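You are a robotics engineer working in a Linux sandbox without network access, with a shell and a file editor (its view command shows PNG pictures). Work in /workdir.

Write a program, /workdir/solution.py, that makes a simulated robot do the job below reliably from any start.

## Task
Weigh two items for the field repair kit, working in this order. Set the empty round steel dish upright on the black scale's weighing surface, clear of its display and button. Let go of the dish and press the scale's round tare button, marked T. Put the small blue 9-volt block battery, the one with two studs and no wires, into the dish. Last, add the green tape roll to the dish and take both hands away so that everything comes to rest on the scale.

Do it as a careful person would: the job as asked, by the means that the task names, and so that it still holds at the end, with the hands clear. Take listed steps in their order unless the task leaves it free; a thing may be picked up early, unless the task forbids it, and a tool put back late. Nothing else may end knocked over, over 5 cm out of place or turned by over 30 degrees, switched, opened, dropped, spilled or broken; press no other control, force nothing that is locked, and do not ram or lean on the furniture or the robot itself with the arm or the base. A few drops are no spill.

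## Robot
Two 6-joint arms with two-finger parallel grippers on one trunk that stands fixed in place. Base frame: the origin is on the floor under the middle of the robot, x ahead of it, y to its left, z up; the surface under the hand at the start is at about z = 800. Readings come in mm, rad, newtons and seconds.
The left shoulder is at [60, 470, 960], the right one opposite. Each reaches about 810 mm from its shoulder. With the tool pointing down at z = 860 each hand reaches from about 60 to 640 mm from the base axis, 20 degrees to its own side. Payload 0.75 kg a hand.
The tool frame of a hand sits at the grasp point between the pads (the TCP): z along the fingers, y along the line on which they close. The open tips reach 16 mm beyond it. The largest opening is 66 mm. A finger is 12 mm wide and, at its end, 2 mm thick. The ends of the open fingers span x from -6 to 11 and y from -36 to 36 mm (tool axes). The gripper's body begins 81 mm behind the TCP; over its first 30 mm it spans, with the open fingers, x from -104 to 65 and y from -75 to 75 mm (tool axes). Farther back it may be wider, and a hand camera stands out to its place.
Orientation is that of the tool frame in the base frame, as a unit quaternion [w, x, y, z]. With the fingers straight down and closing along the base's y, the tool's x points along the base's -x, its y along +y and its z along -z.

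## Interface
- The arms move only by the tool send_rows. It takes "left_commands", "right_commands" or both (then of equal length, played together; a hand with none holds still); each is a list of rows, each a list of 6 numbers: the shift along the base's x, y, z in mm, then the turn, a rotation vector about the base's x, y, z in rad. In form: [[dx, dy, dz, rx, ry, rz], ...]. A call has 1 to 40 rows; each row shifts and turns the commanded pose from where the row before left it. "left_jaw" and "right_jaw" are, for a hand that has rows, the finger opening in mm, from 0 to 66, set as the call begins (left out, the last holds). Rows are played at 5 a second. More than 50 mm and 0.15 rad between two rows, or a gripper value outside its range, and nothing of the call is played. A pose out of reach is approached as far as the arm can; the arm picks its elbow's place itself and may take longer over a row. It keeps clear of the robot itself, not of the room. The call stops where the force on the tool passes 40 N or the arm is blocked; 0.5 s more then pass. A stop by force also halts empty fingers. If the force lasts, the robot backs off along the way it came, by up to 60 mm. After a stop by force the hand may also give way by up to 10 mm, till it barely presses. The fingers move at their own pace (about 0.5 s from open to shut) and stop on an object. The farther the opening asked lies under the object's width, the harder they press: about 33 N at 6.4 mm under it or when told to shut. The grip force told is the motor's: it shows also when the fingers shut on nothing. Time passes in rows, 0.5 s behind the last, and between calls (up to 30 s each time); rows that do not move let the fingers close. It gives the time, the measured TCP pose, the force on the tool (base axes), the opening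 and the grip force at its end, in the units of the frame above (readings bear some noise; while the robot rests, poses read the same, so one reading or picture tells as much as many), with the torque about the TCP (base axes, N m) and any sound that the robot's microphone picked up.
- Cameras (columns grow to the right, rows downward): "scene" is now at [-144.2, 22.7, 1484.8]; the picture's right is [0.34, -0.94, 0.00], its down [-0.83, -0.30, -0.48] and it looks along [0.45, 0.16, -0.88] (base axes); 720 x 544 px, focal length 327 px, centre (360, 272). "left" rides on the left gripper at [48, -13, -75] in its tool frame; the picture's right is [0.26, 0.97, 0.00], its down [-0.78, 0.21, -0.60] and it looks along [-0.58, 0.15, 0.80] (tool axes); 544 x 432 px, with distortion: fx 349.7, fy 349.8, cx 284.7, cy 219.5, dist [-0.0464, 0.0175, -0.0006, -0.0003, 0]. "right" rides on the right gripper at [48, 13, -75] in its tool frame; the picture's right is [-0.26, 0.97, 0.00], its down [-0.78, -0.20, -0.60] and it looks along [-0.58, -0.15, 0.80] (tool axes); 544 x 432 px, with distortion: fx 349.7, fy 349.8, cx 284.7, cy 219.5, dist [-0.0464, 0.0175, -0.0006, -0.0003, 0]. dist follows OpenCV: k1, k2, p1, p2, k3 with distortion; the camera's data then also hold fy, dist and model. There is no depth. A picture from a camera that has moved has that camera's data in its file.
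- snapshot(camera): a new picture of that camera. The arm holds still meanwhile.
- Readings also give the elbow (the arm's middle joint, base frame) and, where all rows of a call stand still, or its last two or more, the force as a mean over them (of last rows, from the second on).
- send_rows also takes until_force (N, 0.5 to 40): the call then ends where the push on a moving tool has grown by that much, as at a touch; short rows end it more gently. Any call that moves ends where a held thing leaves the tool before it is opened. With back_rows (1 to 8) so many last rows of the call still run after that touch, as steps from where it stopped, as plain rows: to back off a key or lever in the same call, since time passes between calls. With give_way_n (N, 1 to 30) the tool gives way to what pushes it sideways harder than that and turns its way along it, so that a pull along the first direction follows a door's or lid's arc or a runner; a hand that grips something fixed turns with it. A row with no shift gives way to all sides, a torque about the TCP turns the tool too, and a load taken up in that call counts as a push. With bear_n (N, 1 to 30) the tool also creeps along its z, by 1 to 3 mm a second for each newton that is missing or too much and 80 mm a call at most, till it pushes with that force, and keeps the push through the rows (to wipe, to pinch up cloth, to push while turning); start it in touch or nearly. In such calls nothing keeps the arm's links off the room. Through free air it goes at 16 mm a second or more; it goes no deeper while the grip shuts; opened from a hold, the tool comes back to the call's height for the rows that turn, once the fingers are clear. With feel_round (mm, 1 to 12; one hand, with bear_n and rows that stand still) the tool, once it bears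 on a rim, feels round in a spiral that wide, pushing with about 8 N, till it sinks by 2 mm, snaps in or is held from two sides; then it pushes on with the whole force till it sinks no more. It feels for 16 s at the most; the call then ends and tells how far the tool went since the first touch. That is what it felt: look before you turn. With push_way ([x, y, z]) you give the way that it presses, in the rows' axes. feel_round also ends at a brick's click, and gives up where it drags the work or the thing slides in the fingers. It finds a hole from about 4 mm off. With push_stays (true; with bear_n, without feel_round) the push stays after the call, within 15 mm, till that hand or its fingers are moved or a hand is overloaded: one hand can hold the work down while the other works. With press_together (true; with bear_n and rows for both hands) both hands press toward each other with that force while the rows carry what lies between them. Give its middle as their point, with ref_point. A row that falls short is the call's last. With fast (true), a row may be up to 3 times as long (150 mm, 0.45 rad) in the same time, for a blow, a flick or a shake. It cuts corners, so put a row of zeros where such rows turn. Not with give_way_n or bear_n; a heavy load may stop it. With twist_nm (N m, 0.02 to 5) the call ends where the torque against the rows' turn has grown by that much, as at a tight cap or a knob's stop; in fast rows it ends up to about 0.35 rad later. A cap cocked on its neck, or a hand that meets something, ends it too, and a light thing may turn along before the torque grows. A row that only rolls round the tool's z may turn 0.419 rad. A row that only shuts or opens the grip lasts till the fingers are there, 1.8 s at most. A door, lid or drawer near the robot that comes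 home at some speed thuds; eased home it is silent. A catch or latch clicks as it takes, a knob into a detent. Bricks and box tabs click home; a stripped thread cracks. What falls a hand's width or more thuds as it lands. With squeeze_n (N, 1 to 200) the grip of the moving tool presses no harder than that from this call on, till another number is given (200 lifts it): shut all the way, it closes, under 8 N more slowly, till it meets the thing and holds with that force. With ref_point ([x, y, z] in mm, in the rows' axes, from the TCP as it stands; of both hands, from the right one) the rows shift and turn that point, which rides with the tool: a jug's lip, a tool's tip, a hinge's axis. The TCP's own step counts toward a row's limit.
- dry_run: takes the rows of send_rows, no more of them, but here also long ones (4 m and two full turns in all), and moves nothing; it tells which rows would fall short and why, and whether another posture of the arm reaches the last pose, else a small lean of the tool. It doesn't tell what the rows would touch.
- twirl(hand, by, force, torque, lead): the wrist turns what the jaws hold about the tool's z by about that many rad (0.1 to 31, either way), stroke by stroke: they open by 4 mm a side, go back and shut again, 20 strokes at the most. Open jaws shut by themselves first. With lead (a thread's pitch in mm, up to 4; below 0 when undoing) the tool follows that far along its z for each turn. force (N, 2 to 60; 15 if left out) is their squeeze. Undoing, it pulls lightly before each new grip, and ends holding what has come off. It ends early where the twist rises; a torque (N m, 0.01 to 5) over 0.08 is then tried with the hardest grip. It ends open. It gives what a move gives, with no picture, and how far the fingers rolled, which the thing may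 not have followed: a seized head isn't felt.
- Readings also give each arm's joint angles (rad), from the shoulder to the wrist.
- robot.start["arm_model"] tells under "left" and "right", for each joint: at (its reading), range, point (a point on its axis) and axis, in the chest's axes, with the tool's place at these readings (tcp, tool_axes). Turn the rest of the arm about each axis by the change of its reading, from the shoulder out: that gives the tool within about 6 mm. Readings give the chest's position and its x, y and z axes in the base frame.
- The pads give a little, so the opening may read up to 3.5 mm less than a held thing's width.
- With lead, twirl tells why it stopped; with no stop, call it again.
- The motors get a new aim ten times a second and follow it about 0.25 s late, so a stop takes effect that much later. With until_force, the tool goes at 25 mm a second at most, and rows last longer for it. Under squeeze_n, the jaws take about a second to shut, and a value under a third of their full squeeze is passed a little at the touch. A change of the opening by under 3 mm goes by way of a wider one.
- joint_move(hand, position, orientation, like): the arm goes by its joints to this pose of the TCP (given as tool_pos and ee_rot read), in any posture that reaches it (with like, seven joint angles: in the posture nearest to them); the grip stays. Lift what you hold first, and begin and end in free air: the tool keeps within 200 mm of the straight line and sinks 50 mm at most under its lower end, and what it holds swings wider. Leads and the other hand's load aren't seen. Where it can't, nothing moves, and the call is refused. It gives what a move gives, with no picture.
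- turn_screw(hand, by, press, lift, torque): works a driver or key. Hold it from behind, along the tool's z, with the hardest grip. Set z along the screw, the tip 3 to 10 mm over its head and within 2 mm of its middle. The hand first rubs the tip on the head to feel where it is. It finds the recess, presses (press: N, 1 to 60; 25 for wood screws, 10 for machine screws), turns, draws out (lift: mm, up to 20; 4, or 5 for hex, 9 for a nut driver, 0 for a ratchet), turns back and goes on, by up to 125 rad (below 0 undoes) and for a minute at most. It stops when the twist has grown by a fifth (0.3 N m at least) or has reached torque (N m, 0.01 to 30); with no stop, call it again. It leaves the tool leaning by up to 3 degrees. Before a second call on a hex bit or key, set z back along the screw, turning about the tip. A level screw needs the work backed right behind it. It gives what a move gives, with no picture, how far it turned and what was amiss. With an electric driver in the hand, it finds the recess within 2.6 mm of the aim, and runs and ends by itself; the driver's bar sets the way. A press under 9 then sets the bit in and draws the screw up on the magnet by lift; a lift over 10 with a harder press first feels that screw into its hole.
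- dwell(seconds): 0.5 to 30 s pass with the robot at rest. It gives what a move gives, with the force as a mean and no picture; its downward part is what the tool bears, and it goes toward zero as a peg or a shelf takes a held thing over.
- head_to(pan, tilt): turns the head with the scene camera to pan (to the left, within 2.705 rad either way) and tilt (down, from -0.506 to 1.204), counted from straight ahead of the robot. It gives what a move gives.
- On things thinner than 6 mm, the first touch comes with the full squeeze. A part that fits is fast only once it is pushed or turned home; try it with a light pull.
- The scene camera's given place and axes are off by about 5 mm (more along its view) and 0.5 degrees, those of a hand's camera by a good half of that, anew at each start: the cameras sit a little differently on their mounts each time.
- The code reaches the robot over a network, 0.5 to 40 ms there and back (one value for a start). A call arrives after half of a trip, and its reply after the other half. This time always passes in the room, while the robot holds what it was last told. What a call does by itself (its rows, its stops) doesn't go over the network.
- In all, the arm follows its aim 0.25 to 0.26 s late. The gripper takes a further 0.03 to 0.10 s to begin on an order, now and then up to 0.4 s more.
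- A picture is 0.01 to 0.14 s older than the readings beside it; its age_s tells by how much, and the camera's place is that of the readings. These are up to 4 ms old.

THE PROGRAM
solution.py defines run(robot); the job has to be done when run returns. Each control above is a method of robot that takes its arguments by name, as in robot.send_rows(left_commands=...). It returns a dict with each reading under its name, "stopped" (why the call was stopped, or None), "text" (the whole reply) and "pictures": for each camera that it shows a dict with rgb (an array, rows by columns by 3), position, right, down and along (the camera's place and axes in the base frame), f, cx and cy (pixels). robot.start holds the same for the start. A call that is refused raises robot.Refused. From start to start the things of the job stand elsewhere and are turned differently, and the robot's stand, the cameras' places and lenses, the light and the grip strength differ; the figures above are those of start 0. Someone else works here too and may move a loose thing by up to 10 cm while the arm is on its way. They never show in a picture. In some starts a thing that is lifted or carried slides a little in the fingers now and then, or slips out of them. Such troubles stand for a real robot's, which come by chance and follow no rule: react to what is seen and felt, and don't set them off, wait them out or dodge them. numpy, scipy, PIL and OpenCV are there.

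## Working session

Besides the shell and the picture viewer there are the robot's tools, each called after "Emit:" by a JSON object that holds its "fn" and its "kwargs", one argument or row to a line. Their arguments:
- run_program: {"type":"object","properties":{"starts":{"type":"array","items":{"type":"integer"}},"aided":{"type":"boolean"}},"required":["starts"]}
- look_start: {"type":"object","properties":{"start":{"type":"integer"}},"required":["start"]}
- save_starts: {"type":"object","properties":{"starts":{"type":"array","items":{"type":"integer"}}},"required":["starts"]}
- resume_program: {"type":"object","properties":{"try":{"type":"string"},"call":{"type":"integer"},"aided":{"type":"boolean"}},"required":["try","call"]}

Start 0 reads:
time_s: 0.0
left_tool_pos: [442.1, 364.4, 1056.4]
left_ee_rot: [-0.005, 0.001, 1.0, 0.001]
left_force: [-0.3, 0.1, 0.6]
left_torque: [0.06, 0.05, 0.03]
left_gripper_width: 65.9
left_grip_force: 0.1
left_joint angles: [0.269, 0.133, 0.0, 1.417, 0.0, 1.604, 0.267]
left_elbow: [155.7, 443.1, 1251.4]
right_tool_pos: [350.4, -52.4, 1025.7]
right_ee_rot: [-0.003, -0.001, 1.0, -0.006]
right_force: [1.2, -0.5, 0.9]
right_torque: [-0.04, 0.06, 0.0]
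right_gripper_width: 66.3
right_grip_force: 0.0
right_joint angles: [0.963, 0.588, 0.0, 0.819, 0.0, 1.751, 0.96]
right_elbow: [183.9, -291.3, 1176.4]
chest position: [-0.2, 0.0, 959.9]
chest axes: [[1.0, -0.0002, 0.0], [0.0002, 1.0, 0.0], [0.0, 0.0, 1.0]]
head pan, tilt: [0.347, 1.072]
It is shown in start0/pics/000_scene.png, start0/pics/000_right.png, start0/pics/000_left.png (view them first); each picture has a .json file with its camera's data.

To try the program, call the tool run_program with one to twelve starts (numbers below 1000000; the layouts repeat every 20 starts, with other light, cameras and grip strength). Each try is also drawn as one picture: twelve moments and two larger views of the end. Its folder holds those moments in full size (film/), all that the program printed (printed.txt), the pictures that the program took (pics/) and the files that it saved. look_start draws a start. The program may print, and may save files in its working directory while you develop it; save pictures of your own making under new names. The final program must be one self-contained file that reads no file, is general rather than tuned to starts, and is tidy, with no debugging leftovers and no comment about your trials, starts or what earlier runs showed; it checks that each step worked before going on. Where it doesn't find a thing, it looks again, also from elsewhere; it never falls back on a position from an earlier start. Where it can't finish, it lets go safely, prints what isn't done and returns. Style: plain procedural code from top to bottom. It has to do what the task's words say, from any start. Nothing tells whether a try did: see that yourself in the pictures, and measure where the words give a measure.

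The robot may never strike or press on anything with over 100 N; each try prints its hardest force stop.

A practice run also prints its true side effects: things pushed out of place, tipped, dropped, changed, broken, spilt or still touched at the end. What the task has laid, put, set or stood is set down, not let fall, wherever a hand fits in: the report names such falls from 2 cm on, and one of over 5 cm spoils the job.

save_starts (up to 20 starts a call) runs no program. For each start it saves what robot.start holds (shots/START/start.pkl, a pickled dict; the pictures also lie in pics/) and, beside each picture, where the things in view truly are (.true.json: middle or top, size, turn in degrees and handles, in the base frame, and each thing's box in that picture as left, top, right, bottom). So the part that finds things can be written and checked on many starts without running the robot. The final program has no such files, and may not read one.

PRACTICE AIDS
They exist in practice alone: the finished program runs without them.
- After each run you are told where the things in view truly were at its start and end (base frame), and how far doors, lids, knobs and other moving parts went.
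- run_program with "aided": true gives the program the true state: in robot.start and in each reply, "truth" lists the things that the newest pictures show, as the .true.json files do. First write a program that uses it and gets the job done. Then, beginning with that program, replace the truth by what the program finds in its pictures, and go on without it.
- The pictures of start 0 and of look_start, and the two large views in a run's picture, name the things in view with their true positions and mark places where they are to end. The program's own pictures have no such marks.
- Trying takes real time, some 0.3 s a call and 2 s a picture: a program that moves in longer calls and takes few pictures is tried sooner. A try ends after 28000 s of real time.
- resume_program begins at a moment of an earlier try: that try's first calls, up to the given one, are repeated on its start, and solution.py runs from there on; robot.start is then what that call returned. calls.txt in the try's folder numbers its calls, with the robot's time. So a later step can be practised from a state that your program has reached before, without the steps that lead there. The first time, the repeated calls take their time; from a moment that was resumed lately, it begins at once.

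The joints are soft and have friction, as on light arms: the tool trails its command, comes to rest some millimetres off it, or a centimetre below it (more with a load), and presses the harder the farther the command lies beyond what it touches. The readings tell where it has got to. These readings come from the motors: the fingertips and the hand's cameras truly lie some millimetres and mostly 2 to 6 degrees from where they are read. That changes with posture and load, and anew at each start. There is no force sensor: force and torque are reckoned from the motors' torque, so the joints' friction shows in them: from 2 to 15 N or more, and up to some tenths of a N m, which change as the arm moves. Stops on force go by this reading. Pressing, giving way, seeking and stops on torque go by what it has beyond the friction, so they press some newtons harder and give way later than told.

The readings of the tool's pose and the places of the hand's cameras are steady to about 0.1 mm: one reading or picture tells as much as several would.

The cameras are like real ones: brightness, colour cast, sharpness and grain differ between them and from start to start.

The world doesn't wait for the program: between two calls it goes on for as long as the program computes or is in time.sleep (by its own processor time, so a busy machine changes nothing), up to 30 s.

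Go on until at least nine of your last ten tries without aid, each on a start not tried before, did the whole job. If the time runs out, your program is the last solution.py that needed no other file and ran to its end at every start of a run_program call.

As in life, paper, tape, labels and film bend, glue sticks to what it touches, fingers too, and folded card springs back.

```bash
cd /workdir; ls -laR . | head -50; cat start0/pics/*.json; nproc; free -g; python3 -c "import cv2, scipy, numpy; print(cv2.__version__, scipy.__version__, numpy.__version__)"; pip list 2>/dev/null
```

```text
.:
total 16
drwxr-xr-x  4 agent agent 4096 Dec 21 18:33 .
drwxr-xr-x 22 root  root  4096 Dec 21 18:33 ..
drwxr-xr-x  2 agent agent 4096 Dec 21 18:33 pics
drwxr-xr-x  3 agent agent 4096 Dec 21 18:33 start0

./pics:
total 8
drwxr-xr-x 2 agent agent 4096 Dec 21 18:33 .
drwxr-xr-x 4 agent agent 4096 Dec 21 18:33 ..

./start0:
total 12
drwxr-xr-x 3 agent agent 4096 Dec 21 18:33 .
drwxr-xr-x 4 agent agent 4096 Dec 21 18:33 ..
drwxr-xr-x 2 agent agent 4096 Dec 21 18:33 pics

./start0/pics:
total 1096
drwxr-xr-x 2 agent agent   4096 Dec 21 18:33 .
drwxr-xr-x 3 agent agent   4096 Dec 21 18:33 ..
-rw-r--r-- 1 agent agent    275 Jan  1  1970 000_left.json
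-rw-r--r-- 1 agent agent 271200 Jan  1  1970 000_left.png
-rw-r--r-- 1 agent agent    274 Jan  1  1970 000_right.json
-rw-r--r-- 1 agent agent 306927 Jan  1  1970 000_right.png
-rw-r--r-- 1 agent agent    196 Jan  1  1970 000_scene.json
-rw-r--r-- 1 agent agent 519134 Jan  1  1970 000_scene.png
{"position": [394.2, 351.5, 1131.5], "right": [-0.2542, 0.9671, 0.0047], "down": [0.7823, 0.2028, 0.589], "along": [0.5687, 0.1534, -0.8082], "f": 349.7, "cx": 284.7, "cy": 219.5, "fy": 349.8, "dist": [-0.0464, 0.0175, -0.0006, -0.0003, 0], "model": "radial", "age_s": 0.033}{"position": [302.1, -39.4, 1100.2], "right": [0.254, 0.9671, -0.0141], "down": [0.78, -0.1962, 0.5941], "along": [0.5719, -0.162, -0.8042], "f": 349.7, "cx": 284.7, "cy": 219.5, "fy": 349.8, "dist": [-0.0464, 0.0175, -0.0006, -0.0003, 0], "model": "radial", "age_s": 0.024}{"position": [-144.2, 22.7, 1484.8], "right": [0.3394, -0.9406, 0.0], "down": [-0.8262, -0.2981, -0.4781], "along": [0.4497, 0.1623, -0.8783], "f": 326.7, "cx": 360.0, "cy": 272.0, "age_s": 0.032}2
               total        used        free      shared  buff/cache   available
Mem:               3           0           3           0           0           3
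Swap:              0           0           0
4.12.0 1.16.1 2.3.5
```

View /workdir/start0/pics/000_scene.png

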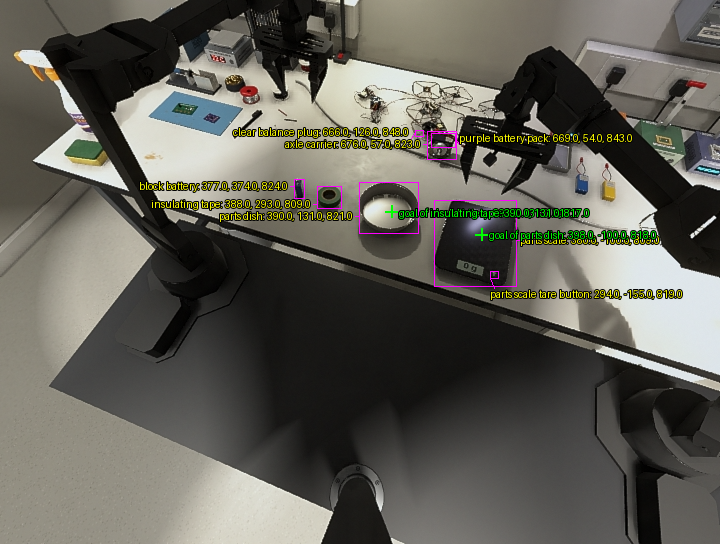

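View /workdir/start0/pics/000_right.png

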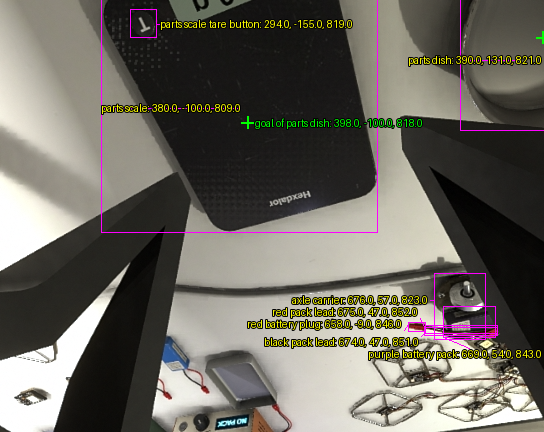

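View /workdir/start0/pics/000_left.png

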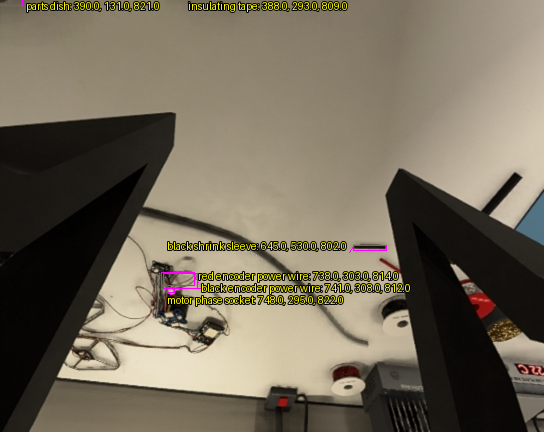

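Emit:
{"fn": "save_starts", "kwargs": {
  "starts": [0,1,2,3,4,5,6,7,8,9,10,11,12,13,14,15,16,17,18,19]
}}

```text
shots/0: start.pkl, pics/000_scene.true.json, pics/000_right.true.json, pics/000_left.true.json
shots/1: start.pkl, pics/000_scene.true.json, pics/000_right.true.json, pics/000_left.true.json
shots/2: start.pkl, pics/000_scene.true.json, pics/000_right.true.json, pics/000_left.true.json
shots/3: start.pkl, pics/000_scene.true.json, pics/000_right.true.json, pics/000_left.true.json
shots/4: start.pkl, pics/000_scene.true.json, pics/000_right.true.json, pics/000_left.true.json
shots/5: start.pkl, pics/000_scene.true.json, pics/000_right.true.json, pics/000_left.true.json
shots/6: start.pkl, pics/000_scene.true.json, pics/000_right.true.json, pics/000_left.true.json
shots/7: start.pkl, pics/000_scene.true.json, pics/000_right.true.json, pics/000_left.true.json
shots/8: start.pkl, pics/000_scene.true.json, pics/000_right.true.json, pics/000_left.true.json
shots/9: start.pkl, pics/000_scene.true.json, pics/000_right.true.json, pics/000_left.true.json
shots/10: start.pkl, pics/000_scene.true.json, pics/000_right.true.json, pics/000_left.true.json
shots/11: start.pkl, pics/000_scene.true.json, pics/000_right.true.json, pics/000_left.true.json
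shots/12: start.pkl, pics/000_scene.true.json, pics/000_right.true.json, pics/000_left.true.json
shots/13: start.pkl, pics/000_scene.true.json, pics/000_right.true.json, pics/000_left.true.json
shots/14: start.pkl, pics/000_scene.true.json, pics/000_right.true.json, pics/000_left.true.json
shots/15: start.pkl, pics/000_scene.true.json, pics/000_right.true.json, pics/000_left.true.json
shots/16: start.pkl, pics/000_scene.true.json, pics/000_right.true.json, pics/000_left.true.json
shots/17: start.pkl, pics/000_scene.true.json, pics/000_right.true.json, pics/000_left.true.json
shots/18: start.pkl, pics/000_scene.true.json, pics/000_right.true.json, pics/000_left.true.json
shots/19: start.pkl, pics/000_scene.true.json, pics/000_right.true.json, pics/000_left.true.json
```

```bash
cd /workdir; ls shots/0/pics; python3 -c "
import json,pickle
print(json.dumps(json.load(open('shots/0/pics/000_scene.true.json')),indent=0).replace('\n',' '))
s=pickle.load(open('shots/0/start.pkl','rb'))
for k,v in s.items():
    if k=='pictures':
        for c,p in v.items():
            print(c,{a:(b if a!='rgb' else b.shape) for a,b in p.items()})
    else: print(k,':',v)
"
```

```text
000_left.json
000_left.png
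000_left.true.json
000_right.json
000_right.png
000_right.true.json
000_scene.json
000_scene.png
000_scene.true.json
{ "time_s": 0.0, "things": [ { "name": "parts dish", "centre": [ 390.0, 131.0, 821.0 ], "size": [ 150.0, 146.0, 42.0 ], "yaw": 83.0, "tilt": 0, "foot_top_z": [ 800.0, 842.0 ], "box": [ 359, 182, 418, 233 ] }, { "name": "parts scale pan", "top": [ 398.0, -100.0, 818.0 ], "size": [ 146.0, 140.0 ], "yaw": -90.0 }, { "name": "parts scale tare button", "centre": [ 294.0, -155.0, 819.0 ], "handles": [ [ 294.0, -155.0, 821.0 ] ], "moves": "slides", "axis": [ 0.0, 0.0, -1.0 ], "now": -0.0, "shut_open": [ 0.0, 2.0 ], "box": [ 490, 271, 498, 278 ] }, { "name": "block battery", "centre": [ 377.0, 374.0, 824.0 ], "size": [ 26.0, 18.0, 48.0 ], "yaw": 22.0, "tilt": 0, "foot_top_z": [ 800.0, 848.0 ], "box": [ 294, 179, 304, 198 ] }, { "name": "insulating tape", "centre": [ 388.0, 293.0, 809.0 ], "size": [ 62.0, 62.0, 19.0 ], "yaw": 179.0, "tilt": 0, "foot_top_z": [ 800.0, 819.0 ], "box": [ 317, 186, 341, 208 ] }, { "name": "parts scale", "centre": [ 380.0, -100.0, 809.0 ], "size": [ 170.0, 220.0, 18.0 ], "yaw": -90.0, "tilt": 0, "foot_top_z": [ 800.0, 818.0 ], "box": [ 434, 200, 516, 286 ] }, { "name": "red battery plug", "centre": [ 658.0, -9.0, 846.0 ], "size": [ 7.0, 4.0, 18.0 ], "yaw": 162.0, "tilt": 82, "foot_top_z": [ 843.0, 849.0 ] }, { "name": "black shrink sleeve", "centre": [ 645.0, 530.0, 802.0 ], "size": [ 5.0, 40.0, 4.0 ], "yaw": 10.0, "tilt": 0, "foot_top_z": [ 800.0, 804.0 ] }, { "name": "black pack lead", "centre": [ 674.0, 47.0, 851.0 ], "corners": [ [ 681.0, 90.0, 850.0 ], [ 681.0, 90.0, 850.0 ], [ 660.0, -1.0, 847.0 ], [ 660.0, -1.0, 847.0 ] ], "top_z": 853.0 }, { "name": "red pack lead", "centre": [ 675.0, 47.0, 852.0 ], "corners": [ [ 677.0, 91.0, 851.0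 ], [ 677.0, 91.0, 851.0 ], [ 662.0, -2.0, 847.0 ], [ 662.0, -2.0, 847.0 ] ], "top_z": 855.0 }, { "name": "purple battery pack", "centre": [ 669.0, 54.0, 843.0 ], "size": [ 63.0, 28.0, 16.0 ], "yaw": -88.0, "tilt": 0, "foot_top_z": [ 835.0, 851.0 ], "box": [ 431, 133, 455, 147 ] }, { "name": "red encoder power wire", "centre": [ 738.0, 303.0, 814.0 ], "corners": [ [ 751.0, 287.0, 810.0 ], [ 721.0, 321.0, 818.0 ], [ 718.0, 321.0, 817.0 ], [ 745.0, 279.0, 803.0 ] ], "top_z": 818.0 }, { "name": "clear balance plug", "centre": [ 666.0, 126.0, 848.0 ], "size": [ 18.0, 7.0, 21.0 ], "yaw": -151.0, "tilt": 86, "foot_top_z": [ 844.0, 853.0 ], "box": [ 415, 130, 423, 136 ] }, { "name": "black encoder power wire", "centre": [ 741.0, 308.0, 812.0 ], "corners": [ [ 753.0, 294.0, 810.0 ], [ 726.0, 324.0, 814.0 ], [ 719.0, 321.0, 816.0 ], [ 747.0, 282.0, 803.0 ] ], "top_z": 816.0 }, { "name": "motor phase socket", "centre": [ 748.0, 295.0, 822.0 ], "size": [ 6.0, 3.0, 6.0 ], "yaw": 118.0, "tilt": 91, "foot_top_z": [ 820.0, 824.0 ] }, { "name": "axle carrier", "centre": [ 676.0, 57.0, 823.0 ], "size": [ 72.0, 100.0, 47.0 ], "yaw": -89.0, "tilt": 0, "foot_top_z": [ 800.0, 847.0 ], "box": [ 427, 131, 456, 159 ] } ] }
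stopped : None
text : time_s: 0.0
left_tool_pos: [442.1, 364.4, 1056.4]
left_ee_rot: [-0.005, 0.001, 1.0, 0.001]
left_force: [-0.3, 0.1, 0.6]
left_torque: [0.06, 0.05, 0.03]
left_gripper_width: 65.9
left_grip_force: 0.1
left_joint angles: [0.269, 0.133, 0.0, 1.417, 0.0, 1.604, 0.267]
left_elbow: [155.7, 443.1, 1251.4]
right_tool_pos: [350.4, -52.4, 1025.7]
right_ee_rot: [-0.003, -0.001, 1.0, -0.006]
right_force: [1.2, -0.5, 0.9]
right_torque: [-0.04, 0.06, 0.0]
right_gripper_width: 66.3
right_grip_force: 0.0
right_joint angles: [0.963, 0.588, 0.0, 0.819, 0.0, 1.751, 0.96]
right_elbow: [183.9, -291.3, 1176.4]
chest position: [-0.2, 0.0, 959.9]
chest axes: [[1.0, -0.0002, 0.0], [0.0002, 1.0, 0.0], [0.0, 0.0, 1.0]]
head pan, tilt: [0.347, 1.072]
time_s : 0.0
left_tool_pos : [442.1, 364.4, 1056.4]
left_ee_rot : [-0.005, 0.001, 1.0, 0.001]
left_force : [-0.3, 0.1, 0.6]
left_torque : [0.06, 0.05, 0.03]
left_gripper_width : 65.9
left_grip_force : 0.1
left_joint angles : [0.269, 0.133, 0.0, 1.417, 0.0, 1.604, 0.267]
left_elbow : [155.7, 443.1, 1251.4]
right_tool_pos : [350.4, -52.4, 1025.7]
right_ee_rot : [-0.003, -0.001, 1.0, -0.006]
right_force : [1.2, -0.5, 0.9]
right_torque : [-0.04, 0.06, 0.0]
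right_gripper_width : 66.3
right_grip_force : 0.0
right_joint angles : [0.963, 0.588, 0.0, 0.819, 0.0, 1.751, 0.96]
right_elbow : [183.9, -291.3, 1176.4]
chest position : [-0.2, 0.0, 959.9]
chest axes : [[1.0, -0.0002, 0.0], [0.0002, 1.0, 0.0], [0.0, 0.0, 1.0]]
head pan, tilt : [0.347, 1.072]
scene {'position': array([-144.2,   22.7, 1484.8]), 'right': array([ 0.3394, -0.9406,  0.    ]), 'down': array([-0.8262, -0.2981, -0.4781]), 'along': array([ 0.4497,  0.1623, -0.8783]), 'f': 326.7, 'cx': 360.0, 'cy': 272.0, 'age_s': 0.032, 'rgb': (544, 720, 3)}
right {'position': array([ 302.1,  -39.4, 1100.2]), 'right': array([ 0.254 ,  0.9671, -0.0141]), 'down': array([ 0.78  , -0.1962,  0.5941]), 'along': array([ 0.5719, -0.162 , -0.8042]), 'f': 349.7, 'cx': 284.7, 'cy': 219.5, 'fy': 349.8, 'dist': array([-0.0464,  0.0175, -0.0006, -0.0003,  0.    ]), 'model': 'radial', 'age_s': 0.024, 'rgb': (432, 544, 3)}
left {'position': array([ 394.2,  351.5, 1131.5]), 'right': array([-0.2542,  0.9671,  0.0047]), 'down': array([0.7823, 0.2028, 0.589 ]), 'along': array([ 0.5687,  0.1534, -0.8082]), 'f': 349.7, 'cx': 284.7, 'cy': 219.5, 'fy': 349.8, 'dist': array([-0.0464,  0.0175, -0.0006, -0.0003,  0.    ]), 'model': 'radial', 'age_s': 0.033, 'rgb': (432, 544, 3)}
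arm_model : {'left': {'at': [0.26948, 0.13212, 0.0, 1.41703, 0.00087, 1.60431, 0.26704], 'range': [[-3.05433, 3.05433], [-1.81514, 1.22173], [0.0, 0.0], [0.03491, 3.10669], [-3.05433, 3.05433], [-1.8326, 2.19911], [-3.05433, 3.05433]], 'point': [[60.0, 470.0, -48.0], [60.0, 470.0, 0.0], [60.0, 470.0, 0.0], [155.0, 443.8, 289.5], [347.7, 390.5, 293.9], [444.1, 363.9, 296.0], [442.9, 364.2, 191.3]], 'axis': [[0.0, 0.0, -1.0], [0.2662, 0.9639, 0.0], [0.0, 0.0, 0.0], [0.2662, 0.9639, 0.0], [-0.9637, 0.2661, -0.0216], [0.2662, 0.9639, -0.0008], [0.0117, -0.0024, 0.9999]], 'slides': [False, False, False, False, False, False, False], 'tcp': [441.8, 364.4, 96.3], 'tool_axes': [[-0.9999, 0.0016, 0.0109], [0.0016, 1.0, 0.0024], [-0.0109, 0.0024, -0.9999]]}, 'right': {'at': [0.9636, 0.58783, 0.0, 0.81891, -0.0007, 1.74987, 0.96028], 'range': [[-3.05433, 3.05433], [-1.81514, 1.22173], [0.0, 0.0], [0.03491, 3.10669], [-3.05433, 3.05433], [-1.8326, 2.19911], [-3.05433, 3.05433]], 'point': [[60.0, -470.0, -48.1], [60.0, -470.0, 0.0], [60.0, -470.0, 0.0], [183.2, -292.7, 216.6], [295.8, -130.7, 249.3], [352.1, -49.6, 265.7], [351.2, -51.0, 160.9]], 'axis': [[0.0, 0.0, 1.0], [-0.8212, 0.5706, 0.0], [0.0, 0.0, 0.0], [-0.8212, 0.5706, 0.0], [0.5629, 0.8102, 0.1634], [-0.8212, 0.5707, -0.0007], [-0.008, -0.0126, -0.9999]], 'slides': [False, False, False, False, False, False, False], 'tcp': [350.6, -52.2, 65.9], 'tool_axes': [[-1.0, -0.0023, 0.0072], [-0.0023, 0.9999, -0.0126], [-0.0072, -0.0126, -0.9999]]}}
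```

```bash
cd /workdir; python3 -c "
import json,pickle
for i in range(20):
    t=json.load(open(f'shots/{i}/pics/000_scene.true.json'))['things']
    s=pickle.load(open(f'shots/{i}/start.pkl','rb'))
    print('==',i,s['left_tool_pos'],s['right_tool_pos'],s['head pan, tilt'],s['chest position'],s['chest axes'][0],s['pictures']['scene']['position'],s['pictures']['scene']['f'],s['pictures']['left']['f'],s['pictures']['right']['f'])
    for th in t:
        if th['name'] in('parts dish','parts scale pan','parts scale tare button','block battery','insulating tape','parts scale'):
            print('   ',th['name'],th.get('centre',th.get('top')),th.get('size'),th.get('yaw'),th.get('tilt'))
    print('   others',[th['name'] for th in t if th['name'] not in('parts dish','parts scale pan','parts scale tare button','block battery','insulating tape','parts scale')])
"
python3 -c "
from PIL import Image
for k in range(5):
    im=Image.new('RGB',(1440,1088))
    for j in range(4):
        im.paste(Image.open(f'/workdir/shots/{k*4+j}/pics/000_scene.png'),((j%2)*720,(j//2)*544))
    im.save(f'/tmp/m{k}.png')
"
```

```text
== 0 [442.1, 364.4, 1056.4] [350.4, -52.4, 1025.7] [0.347, 1.072] [-0.2, 0.0, 959.9] [1.0, -0.0002, 0.0] [-144.2   22.7 1484.8] 326.7 349.7 349.7
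    parts dish [390.0, 131.0, 821.0] [150.0, 146.0, 42.0] 83.0 0
    parts scale pan [398.0, -100.0, 818.0] [146.0, 140.0] -90.0 None
    parts scale tare button [294.0, -155.0, 819.0] None None None
    block battery [377.0, 374.0, 824.0] [26.0, 18.0, 48.0] 22.0 0
    insulating tape [388.0, 293.0, 809.0] [62.0, 62.0, 19.0] 179.0 0
    parts scale [380.0, -100.0, 809.0] [170.0, 220.0, 18.0] -90.0 0
   others ['red battery plug', 'black shrink sleeve', 'black pack lead', 'red pack lead', 'purple battery pack', 'red encoder power wire', 'clear balance plug', 'black encoder power wire', 'motor phase socket', 'axle carrier']
== 1 [372.4, 191.5, 1028.0] [279.8, -76.4, 1057.2] [-0.082, 1.009] [-0.1, 0.0, 960.0] [1.0, -0.0002, 0.0] [-136.3   -5.8 1489.1] 280.4 349.7 349.7
    parts dish [311.0, 55.0, 821.0] [150.0, 146.0, 42.0] -143.0 0
    parts scale pan [398.0, -150.0, 818.0] [146.0, 140.0] -90.0 None
    parts scale tare button [294.0, -205.0, 819.0] None None None
    block battery [348.0, 205.0, 824.0] [26.0, 18.0, 48.0] -93.0 0
    insulating tape [377.0, 345.0, 809.0] [62.0, 62.0, 19.0] 44.0 0
    parts scale [380.0, -150.0, 809.0] [170.0, 220.0, 18.0] -90.0 0
   others ['clear balance plug', 'black sleeved pack cable', 'red balance lead', 'LED strip offcut', 'purple battery pack', 'black pack lead', 'red pack lead', 'red slip ring lead', 'axle carrier', 'M3 screw']
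== 2 [382.9, 268.3, 1028.8] [278.0, -82.0, 1084.1] [0.003, 0.84] [0.1, -0.0, 960.0] [1.0, 0.0, 0.0] [-1.259e+02  3.000e-01  1.502e+03] 289.2 349.7 349.7
    parts dish [480.0, 94.0, 821.0] [150.0, 146.0, 42.0] -67.0 0
    parts scale pan [448.0, -150.0, 818.0] [146.0, 140.0] -90.0 None
    parts scale tare button [344.0, -205.0, 819.0] None None None
    block battery [385.0, 300.0, 824.0] [26.0, 18.0, 48.0] 96.0 0
    insulating tape [528.0, 245.0, 809.0] [62.0, 62.0, 19.0] -100.0 0
    parts scale [430.0, -150.0, 809.0] [170.0, 220.0, 18.0] -90.0 0
   others ['M3 screw', 'clear balance plug', 'M3 screw', 'black sleeved pack cable', 'red balance lead', 'black shrink sleeve', 'LED strip offcut']
== 3 [375.8, 409.9, 1052.2] [289.8, -5.0, 1026.1] [0.351, 1.045] [0.2, -0.1, 960.1] [1.0, -0.0002, 0.0] [-142.7   23.5 1486.6] 274.9 349.7 349.7
    parts dish [405.0, 147.0, 821.0] [150.0, 146.0, 42.0] 74.0 0
    parts scale pan [398.0, -50.0, 818.0] [146.0, 140.0] -90.0 None
    parts scale tare button [294.0, -105.0, 819.0] None None None
    block battery [325.0, 417.0, 824.0] [26.0, 18.0, 48.0] 27.0 0
    insulating tape [409.0, 370.0, 809.0] [62.0, 62.0, 19.0] 105.0 0
    parts scale [380.0, -50.0, 809.0] [170.0, 220.0, 18.0] -90.0 0
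   others ['black shrink sleeve', 'red battery plug', 'clear balance plug', 'flux brush', 'black pack lead', 'purple battery pack', 'red pack lead', 'black sleeved pack cable', 'red encoder power wire', 'red shrink sleeve']
== 4 [356.9, 269.6, 1072.0] [346.0, -75.4, 1026.1] [0.15, 1.101] [0.0, 0.2, 960.1] [1.0, 0.0, 0.0] [-143.1    9.6 1482.9] 319.5 349.7 349.7
    parts dish [287.0, 84.0, 821.0] [150.0, 146.0, 42.0] -93.0 0
    parts scale pan [398.0, -150.0, 818.0] [146.0, 140.0] -90.0 None
    parts scale tare button [294.0, -205.0, 819.0] None None None
    block battery [372.0, 213.0, 824.0] [26.0, 18.0, 48.0] -163.0 0
    insulating tape [413.0, 311.0, 809.0] [62.0, 62.0, 19.0] 74.0 0
    parts scale [380.0, -150.0, 809.0] [170.0, 220.0, 18.0] -90.0 0
   others ['red battery plug', 'black pack lead', 'red pack lead', 'purple battery pack', 'black sleeved pack cable', 'LED strip offcut', 'axle carrier', 'red balance lead', 'clear balance plug', 'sleeved voltage regulator']
== 5 [283.3, 213.0, 1143.1] [334.7, -114.3, 1027.3] [0.229, 0.862] [0.1, 0.0, 959.9] [1.0, 0.0, 0.0] [-129.3   18.1 1500.3] 353.4 349.7 349.7
    parts dish [351.0, 44.0, 821.0] [150.0, 146.0, 42.0] -15.0 0
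    parts scale pan [398.0, -150.0, 818.0] [146.0, 140.0] -90.0 None
    parts scale tare button [294.0, -205.0, 819.0] None None None
    block battery [354.0, 343.0, 824.0] [26.0, 18.0, 48.0] 56.0 0
    insulating tape [435.0, 253.0, 809.0] [62.0, 62.0, 19.0] -72.0 0
    parts scale [380.0, -150.0, 809.0] [170.0, 220.0, 18.0] -90.0 0
   others ['red battery plug', 'black pack lead', 'red pack lead', 'purple battery pack', 'black sleeved pack cable', 'LED strip offcut', 'axle carrier', 'red balance lead', 'sleeved voltage regulator', 'clear balance plug']
== 6 [332.0, 334.0, 1154.0] [353.6, -16.9, 1025.8] [0.417, 1.038] [0.0, -0.2, 960.1] [1.0, -0.0002, 0.0] [-143.9   28.  1487.1] 343.9 349.7 349.7
    parts dish [428.0, 184.0, 821.0] [150.0, 146.0, 42.0] 93.0 0
    parts scale pan [448.0, -50.0, 818.0] [146.0, 140.0] -90.0 None
    parts scale tare button [344.0, -105.0, 819.0] None None None
    block battery [314.0, 186.0, 824.0] [26.0, 18.0, 48.0] -1.0 0
    insulating tape [488.0, 409.0, 809.0] [62.0, 62.0, 19.0] -59.0 0
    parts scale [430.0, -50.0, 809.0] [170.0, 220.0, 18.0] -90.0 0
   others ['red battery plug', 'black pack lead', 'red pack lead', 'purple battery pack', 'LED strip offcut', 'axle carrier', 'clear balance plug', 'sleeved voltage regulator']
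== 7 [370.0, 195.5, 1027.9] [339.2, -100.2, 1027.6] [-0.084, 0.883] [0.1, 0.0, 960.2] [1.0, 0.0, 0.0] [-128.6   -6.5 1498.5] 341.8 349.7 349.7
    parts dish [380.0, 95.0, 821.0] [150.0, 146.0, 42.0] -90.0 0
    parts scale pan [398.0, -100.0, 818.0] [146.0, 140.0] -90.0 None
    parts scale tare button [294.0, -155.0, 819.0] None None None
    block battery [256.0, 173.0, 824.0] [26.0, 18.0, 48.0] -124.0 0
    insulating tape [354.0, 254.0, 809.0] [62.0, 62.0, 19.0] 92.0 0
    parts scale [380.0, -100.0, 809.0] [170.0, 220.0, 18.0] -90.0 0
   others ['clear balance plug', 'black sleeved pack cable', 'red balance lead', 'LED strip offcut', 'red battery plug', 'purple battery pack', 'black pack lead', 'red pack lead', 'axle carrier', 'sleeved voltage regulator']
== 8 [343.8, 238.2, 1067.4] [353.9, -18.5, 1025.3] [0.099, 0.81] [-0.0, 0.1, 959.9] [1.0, -0.0002, 0.0] [-124.8    8.2 1504.5] 324.5 349.7 349.7
    parts dish [400.0, 110.0, 821.0] [150.0, 146.0, 42.0] 150.0 0
    parts scale pan [398.0, -100.0, 818.0] [146.0, 140.0] -90.0 None
    parts scale tare button [294.0, -155.0, 819.0] None None None
    block battery [420.0, 340.0, 824.0] [26.0, 18.0, 48.0] -157.0 0
    insulating tape [335.0, 290.0, 809.0] [62.0, 62.0, 19.0] 44.0 0
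    parts scale [380.0, -100.0, 809.0] [170.0, 220.0, 18.0] -90.0 0
   others ['red battery plug', 'black pack lead', 'red pack lead', 'purple battery pack', 'black sleeved pack cable', 'LED strip offcut', 'axle carrier', 'red balance lead', 'clear balance plug', 'sleeved voltage regulator']
== 9 [383.5, 365.3, 1057.4] [351.5, -43.8, 1025.6] [0.073, 0.819] [-0.0, -0.0, 960.0] [1.0, -0.0002, 0.0] [-125.     6.1 1503.8] 358.5 349.7 349.7
    parts dish [439.0, 149.0, 821.0] [150.0, 146.0, 42.0] 104.0 0
    parts scale pan [398.0, -50.0, 818.0] [146.0, 140.0] -90.0 None
    parts scale tare button [294.0, -105.0, 819.0] None None None
    block battery [395.0, 275.0, 824.0] [26.0, 18.0, 48.0] 41.0 0
    insulating tape [375.0, 373.0, 809.0] [62.0, 62.0, 19.0] -128.0 0
    parts scale [380.0, -50.0, 809.0] [170.0, 220.0, 18.0] -90.0 0
   others ['red battery plug', 'black pack lead', 'red pack lead', 'purple battery pack', 'clear balance plug', 'axle carrier', 'LED strip offcut', 'sleeved voltage regulator', 'black shrink sleeve', 'red encoder power wire']
== 10 [353.8, 310.2, 1070.9] [290.1, -10.2, 1060.8] [0.208, 1.082] [0.0, -0.1, 960.0] [1.0, 0.0, 0.0] [-142.3   13.6 1484.2] 268.7 349.7 349.7
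    parts dish [333.0, 110.0, 821.0] [150.0, 146.0, 42.0] -22.0 0
    parts scale pan [398.0, -100.0, 818.0] [146.0, 140.0] -90.0 None
    parts scale tare button [294.0, -155.0, 819.0] None None None
    block battery [352.0, 301.0, 824.0] [26.0, 18.0, 48.0] 126.0 0
    insulating tape [346.0, 380.0, 809.0] [62.0, 62.0, 19.0] -153.0 0
    parts scale [380.0, -100.0, 809.0] [170.0, 220.0, 18.0] -90.0 0
   others ['clear balance plug', 'red battery plug', 'black sleeved pack cable', 'red balance lead', 'black pack lead', 'purple battery pack', 'red pack lead']
== 11 [281.8, 215.2, 1125.8] [352.8, -29.2, 1026.7] [0.339, 1.058] [-0.1, 0.1, 960.2] [1.0, 0.0, 0.0] [-143.2   22.4 1485.8] 335.0 349.7 349.7
    parts dish [334.0, 128.0, 821.0] [150.0, 146.0, 42.0] -78.0 0
    parts scale pan [398.0, -100.0, 818.0] [146.0, 140.0] -90.0 None
    parts scale tare button [294.0, -155.0, 819.0] None None None
    block battery [361.0, 296.0, 824.0] [26.0, 18.0, 48.0] 140.0 0
    insulating tape [465.0, 388.0, 809.0] [62.0, 62.0, 19.0] 101.0 0
    parts scale [380.0, -100.0, 809.0] [170.0, 220.0, 18.0] -90.0 0
   others ['red battery plug', 'black pack lead', 'red pack lead', 'purple battery pack', 'black sleeved pack cable', 'LED strip offcut', 'axle carrier', 'red balance lead', 'clear balance plug', 'sleeved voltage regulator']
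== 12 [314.8, 275.2, 1135.4] [289.0, -20.6, 1053.5] [0.23, 1.051] [0.1, -0.1, 960.0] [1.0, -0.0002, 0.0] [-140.6   15.6 1486.3] 327.1 349.7 349.7
    parts dish [336.0, 121.0, 821.0] [150.0, 146.0, 42.0] 89.0 0
    parts scale pan [398.0, -100.0, 818.0] [146.0, 140.0] -90.0 None
    parts scale tare button [294.0, -155.0, 819.0] None None None
    block battery [325.0, 363.0, 824.0] [26.0, 18.0, 48.0] 59.0 0
    insulating tape [427.0, 311.0, 809.0] [62.0, 62.0, 19.0] 114.0 0
    parts scale [380.0, -100.0, 809.0] [170.0, 220.0, 18.0] -90.0 0
   others ['red battery plug', 'black sleeved pack cable', 'black pack lead', 'purple battery pack', 'red pack lead', 'LED strip offcut']
== 13 [336.7, 108.7, 1026.9] [261.6, -125.3, 1099.8] [-0.101, 1.145] [-0.1, -0.2, 960.1] [1.0, 0.0, 0.0] [-145.9   -6.2 1480.2] 310.4 349.7 349.7
    parts dish [302.0, -7.0, 821.0] [150.0, 146.0, 42.0] -158.0 0
    parts scale pan [398.0, -200.0, 818.0] [146.0, 140.0] -90.0 None
    parts scale tare button [294.0, -255.0, 819.0] None None None
    block battery [251.0, 293.0, 824.0] [26.0, 18.0, 48.0] 142.0 0
    insulating tape [459.0, 85.0, 809.0] [62.0, 62.0, 19.0] -69.0 0
    parts scale [380.0, -200.0, 809.0] [170.0, 220.0, 18.0] -90.0 0
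   others ['clear balance plug', 'black sleeved pack cable', 'red balance lead', 'LED strip offcut', 'purple battery pack', 'black pack lead', 'red pack lead', 'axle carrier', 'red battery plug', 'sleeved voltage regulator']
== 14 [338.3, 245.9, 1057.3] [284.9, -52.4, 1070.1] [0.195, 0.784] [-0.1, -0.1, 960.1] [1.0, -0.0002, 0.0] [-124.7   16.3 1506.8] 275.8 349.7 349.7
    parts dish [444.0, 98.0, 821.0] [150.0, 146.0, 42.0] 92.0 0
    parts scale pan [398.0, -100.0, 818.0] [146.0, 140.0] -90.0 None
    parts scale tare button [294.0, -155.0, 819.0] None None None
    block battery [267.0, 327.0, 824.0] [26.0, 18.0, 48.0] 55.0 0
    insulating tape [372.0, 355.0, 809.0] [62.0, 62.0, 19.0] -140.0 0
    parts scale [380.0, -100.0, 809.0] [170.0, 220.0, 18.0] -90.0 0
   others ['clear balance plug', 'black sleeved pack cable', 'LED strip offcut', 'red battery plug', 'purple battery pack', 'black pack lead', 'red pack lead', 'axle carrier']
== 15 [342.7, 449.8, 1143.9] [395.9, -471.1, 1036.5] [0.286, 0.953] [-0.1, 0.2, 960.0] [1.0, 0.0, 0.0] [-135.5   21.  1493.2] 366.1 349.7 349.7
    parts dish [325.0, 160.0, 821.0] [150.0, 146.0, 42.0] -82.0 0
    parts scale pan [398.0, -50.0, 818.0] [146.0, 140.0] -90.0 None
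    parts scale tare button [294.0, -105.0, 819.0] None None None
    block battery [250.0, 434.0, 824.0] [26.0, 18.0, 48.0] 53.0 0
    insulating tape [454.0, 431.0, 809.0] [62.0, 62.0, 19.0] -180.0 0
   others ['bare spare frame', 'bare spare frame', 'yellow spare pack', 'spare distance sensor', 'blue spare pack', 'spare distance sensor', 'spare controller board', 'black spare pack lead', 'red spare pack lead', 'M3 screw', 'black spare pack lead']
== 16 [354.0, 341.1, 1079.3] [289.0, -9.9, 1026.4] [0.321, 0.908] [-0.1, -0.2, 960.0] [1.0, -0.0002, 0.0] [-133.7   24.3 1496.6] 349.3 349.7 349.7
    parts dish [374.0, 171.0, 821.0] [150.0, 146.0, 42.0] 60.0 0
    parts scale pan [448.0, -50.0, 818.0] [146.0, 140.0] -90.0 None
    parts scale tare button [344.0, -105.0, 819.0] None None None
    block battery [313.0, 392.0, 824.0] [26.0, 18.0, 48.0] 42.0 0
    insulating tape [537.0, 262.0, 809.0] [62.0, 62.0, 19.0] 14.0 0
    parts scale [430.0, -50.0, 809.0] [170.0, 220.0, 18.0] -90.0 0
   others []
== 17 [304.0, 403.9, 1068.9] [353.9, -14.5, 1025.0] [0.18, 1.049] [0.2, -0.1, 959.8] [1.0, -0.0002, 0.0] [-139.8   12.3 1486.4] 341.2 349.7 349.7
    parts dish [299.0, 193.0, 821.0] [150.0, 146.0, 42.0] -80.0 0
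    parts scale pan [398.0, -50.0, 818.0] [146.0, 140.0] -90.0 None
    parts scale tare button [294.0, -105.0, 819.0] None None None
    block battery [418.0, 302.0, 824.0] [26.0, 18.0, 48.0] 31.0 0
    insulating tape [399.0, 424.0, 809.0] [62.0, 62.0, 19.0] -160.0 0
    parts scale [380.0, -50.0, 809.0] [170.0, 220.0, 18.0] -90.0 0
   others ['red battery plug', 'black pack lead', 'red pack lead', 'purple battery pack', 'axle carrier', 'LED strip offcut', 'sleeved voltage regulator', 'clear balance plug', 'M3 screw']
== 18 [298.3, 191.5, 1128.2] [341.7, -93.1, 1027.5] [-0.005, 1.058] [0.0, 0.1, 960.0] [1.0, -0.0002, 0.0] [-1.3930e+02 -3.0000e-01  1.4858e+03] 284.9 349.7 349.7
    parts dish [369.0, 54.0, 821.0] [150.0, 146.0, 42.0] -83.0 0
    parts scale pan [398.0, -150.0, 818.0] [146.0, 140.0] -90.0 None
    parts scale tare button [294.0, -205.0, 819.0] None None None
    block battery [301.0, 345.0, 824.0] [26.0, 18.0, 48.0] -171.0 0
    insulating tape [312.0, 200.0, 809.0] [62.0, 62.0, 19.0] 177.0 0
    parts scale [380.0, -150.0, 809.0] [170.0, 220.0, 18.0] -90.0 0
   others ['red battery plug', 'black pack lead', 'red pack lead', 'purple battery pack', 'black sleeved pack cable', 'LED strip offcut', 'axle carrier', 'red balance lead', 'clear balance plug', 'sleeved voltage regulator']
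== 19 [355.4, 221.0, 1076.8] [285.4, -50.8, 1047.2] [-0.152, 0.904] [0.0, -0.1, 960.0] [1.0, 0.0, 0.0] [-130.4  -11.8 1496.9] 275.6 349.7 349.7
    parts dish [494.0, 98.0, 821.0] [150.0, 146.0, 42.0] -100.0 0
    parts scale pan [448.0, -100.0, 818.0] [146.0, 140.0] -90.0 None
    parts scale tare button [344.0, -155.0, 819.0] None None None
    block battery [361.0, 158.0, 824.0] [26.0, 18.0, 48.0] 60.0 0
    insulating tape [425.0, 251.0, 809.0] [62.0, 62.0, 19.0] 131.0 0
    parts scale [430.0, -100.0, 809.0] [170.0, 220.0, 18.0] -90.0 0
   others ['clear balance plug', 'black sleeved pack cable']
```

View /tmp/m0.png

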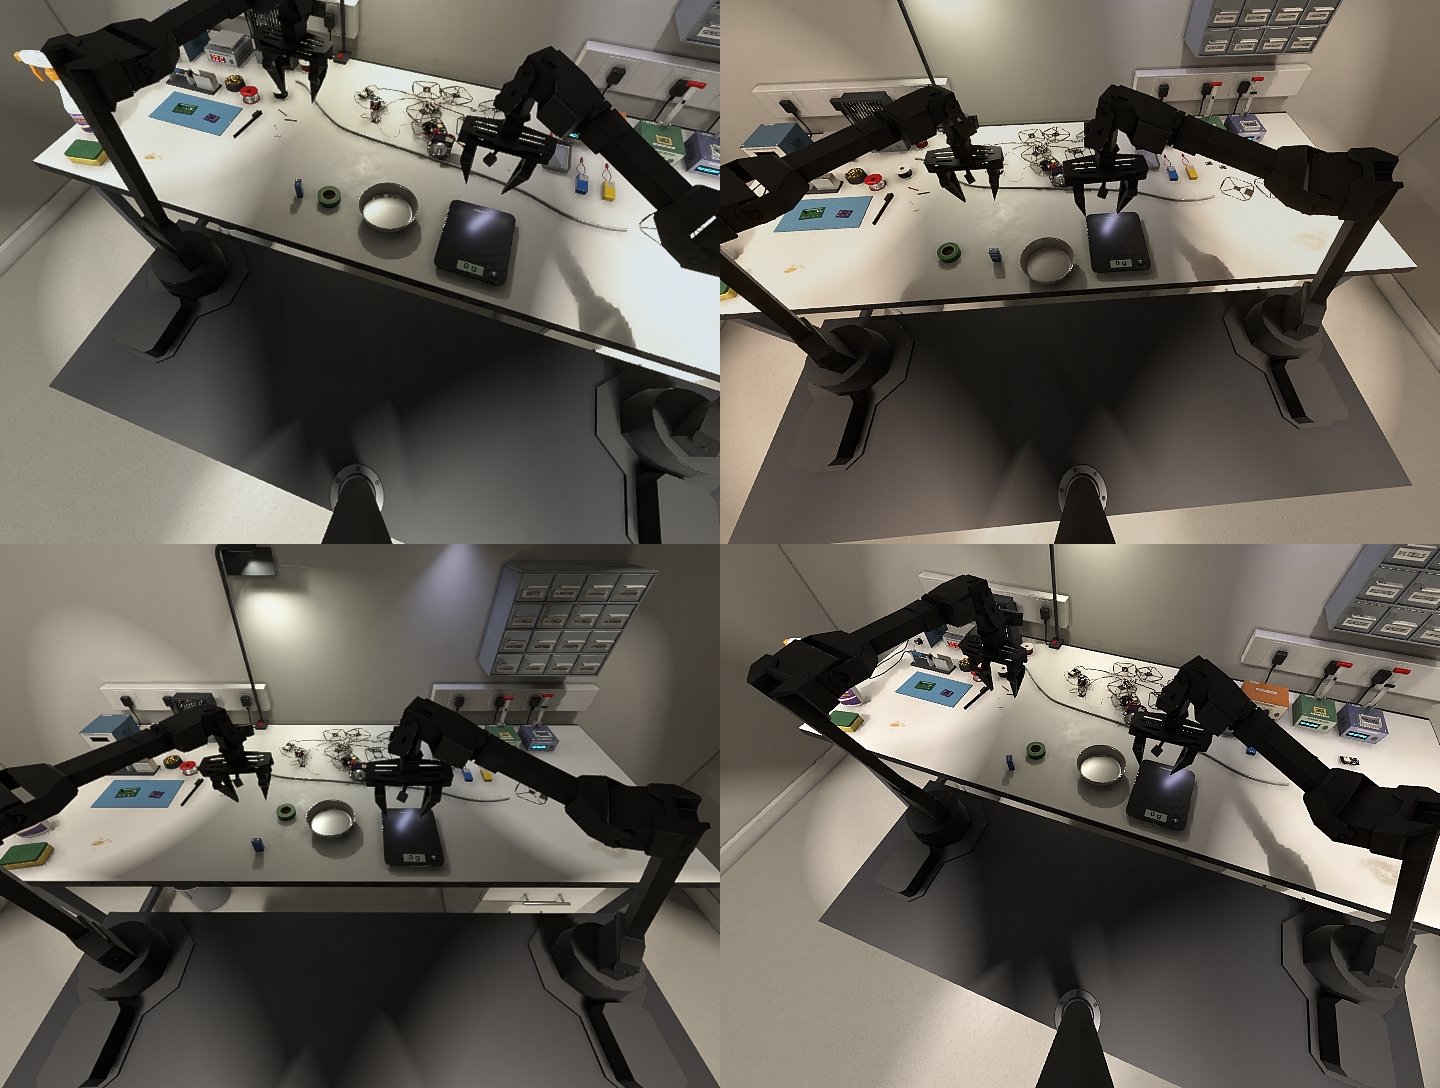

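View /tmp/m3.png

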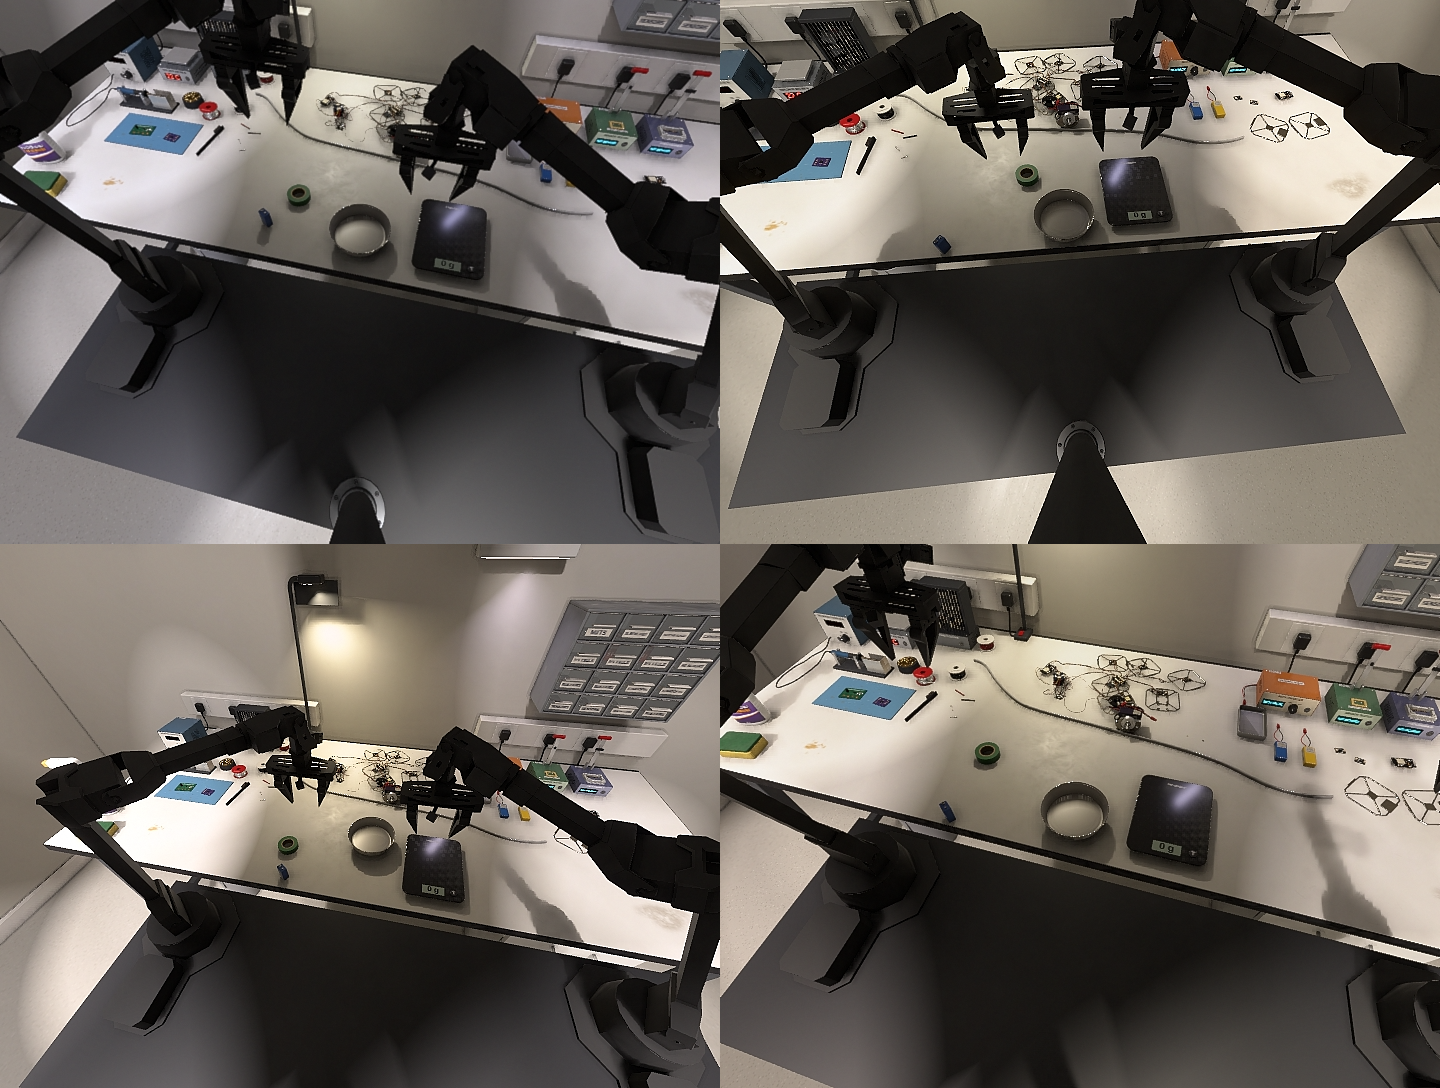

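```bash
cd /workdir; python3 -c "
from PIL import Image
import json
im=Image.new('RGB',(1600,1250))
for i in range(20):
    t=json.load(open(f'shots/{i}/pics/000_scene.true.json'))['things']
    b=[th['box'] for th in t if th['name'] in('parts dish','block battery','insulating tape','parts scale') and 'box' in th]
    x0=min(q[0] for q in b);x1=max(q[2] for q in b);y0=min(q[1] for q in b);y1=max(q[3] for q in b)
    cx,cy=(x0+x1)//2,(y0+y1)//2
    im.paste(Image.open(f'shots/{i}/pics/000_scene.png').crop((cx-140,cy-87,cx+140,cy+88)).resize((400,250),Image.LANCZOS),((i%4)*400,(i//4)*250))
im.save('/tmp/a.png')
im=Image.new('RGB',(1632,1296))
k=0
for i,h in [(1,'left'),(1,'right'),(2,'left'),(2,'right'),(4,'left'),(5,'left'),(7,'left'),(11,'left'),(13,'right')]:
    im.paste(Image.open(f'shots/{i}/pics/000_{h}.png'),((k%3)*544,(k//3)*432));k+=1
im.save('/tmp/b.png')
"
```

```text
(no output)
```

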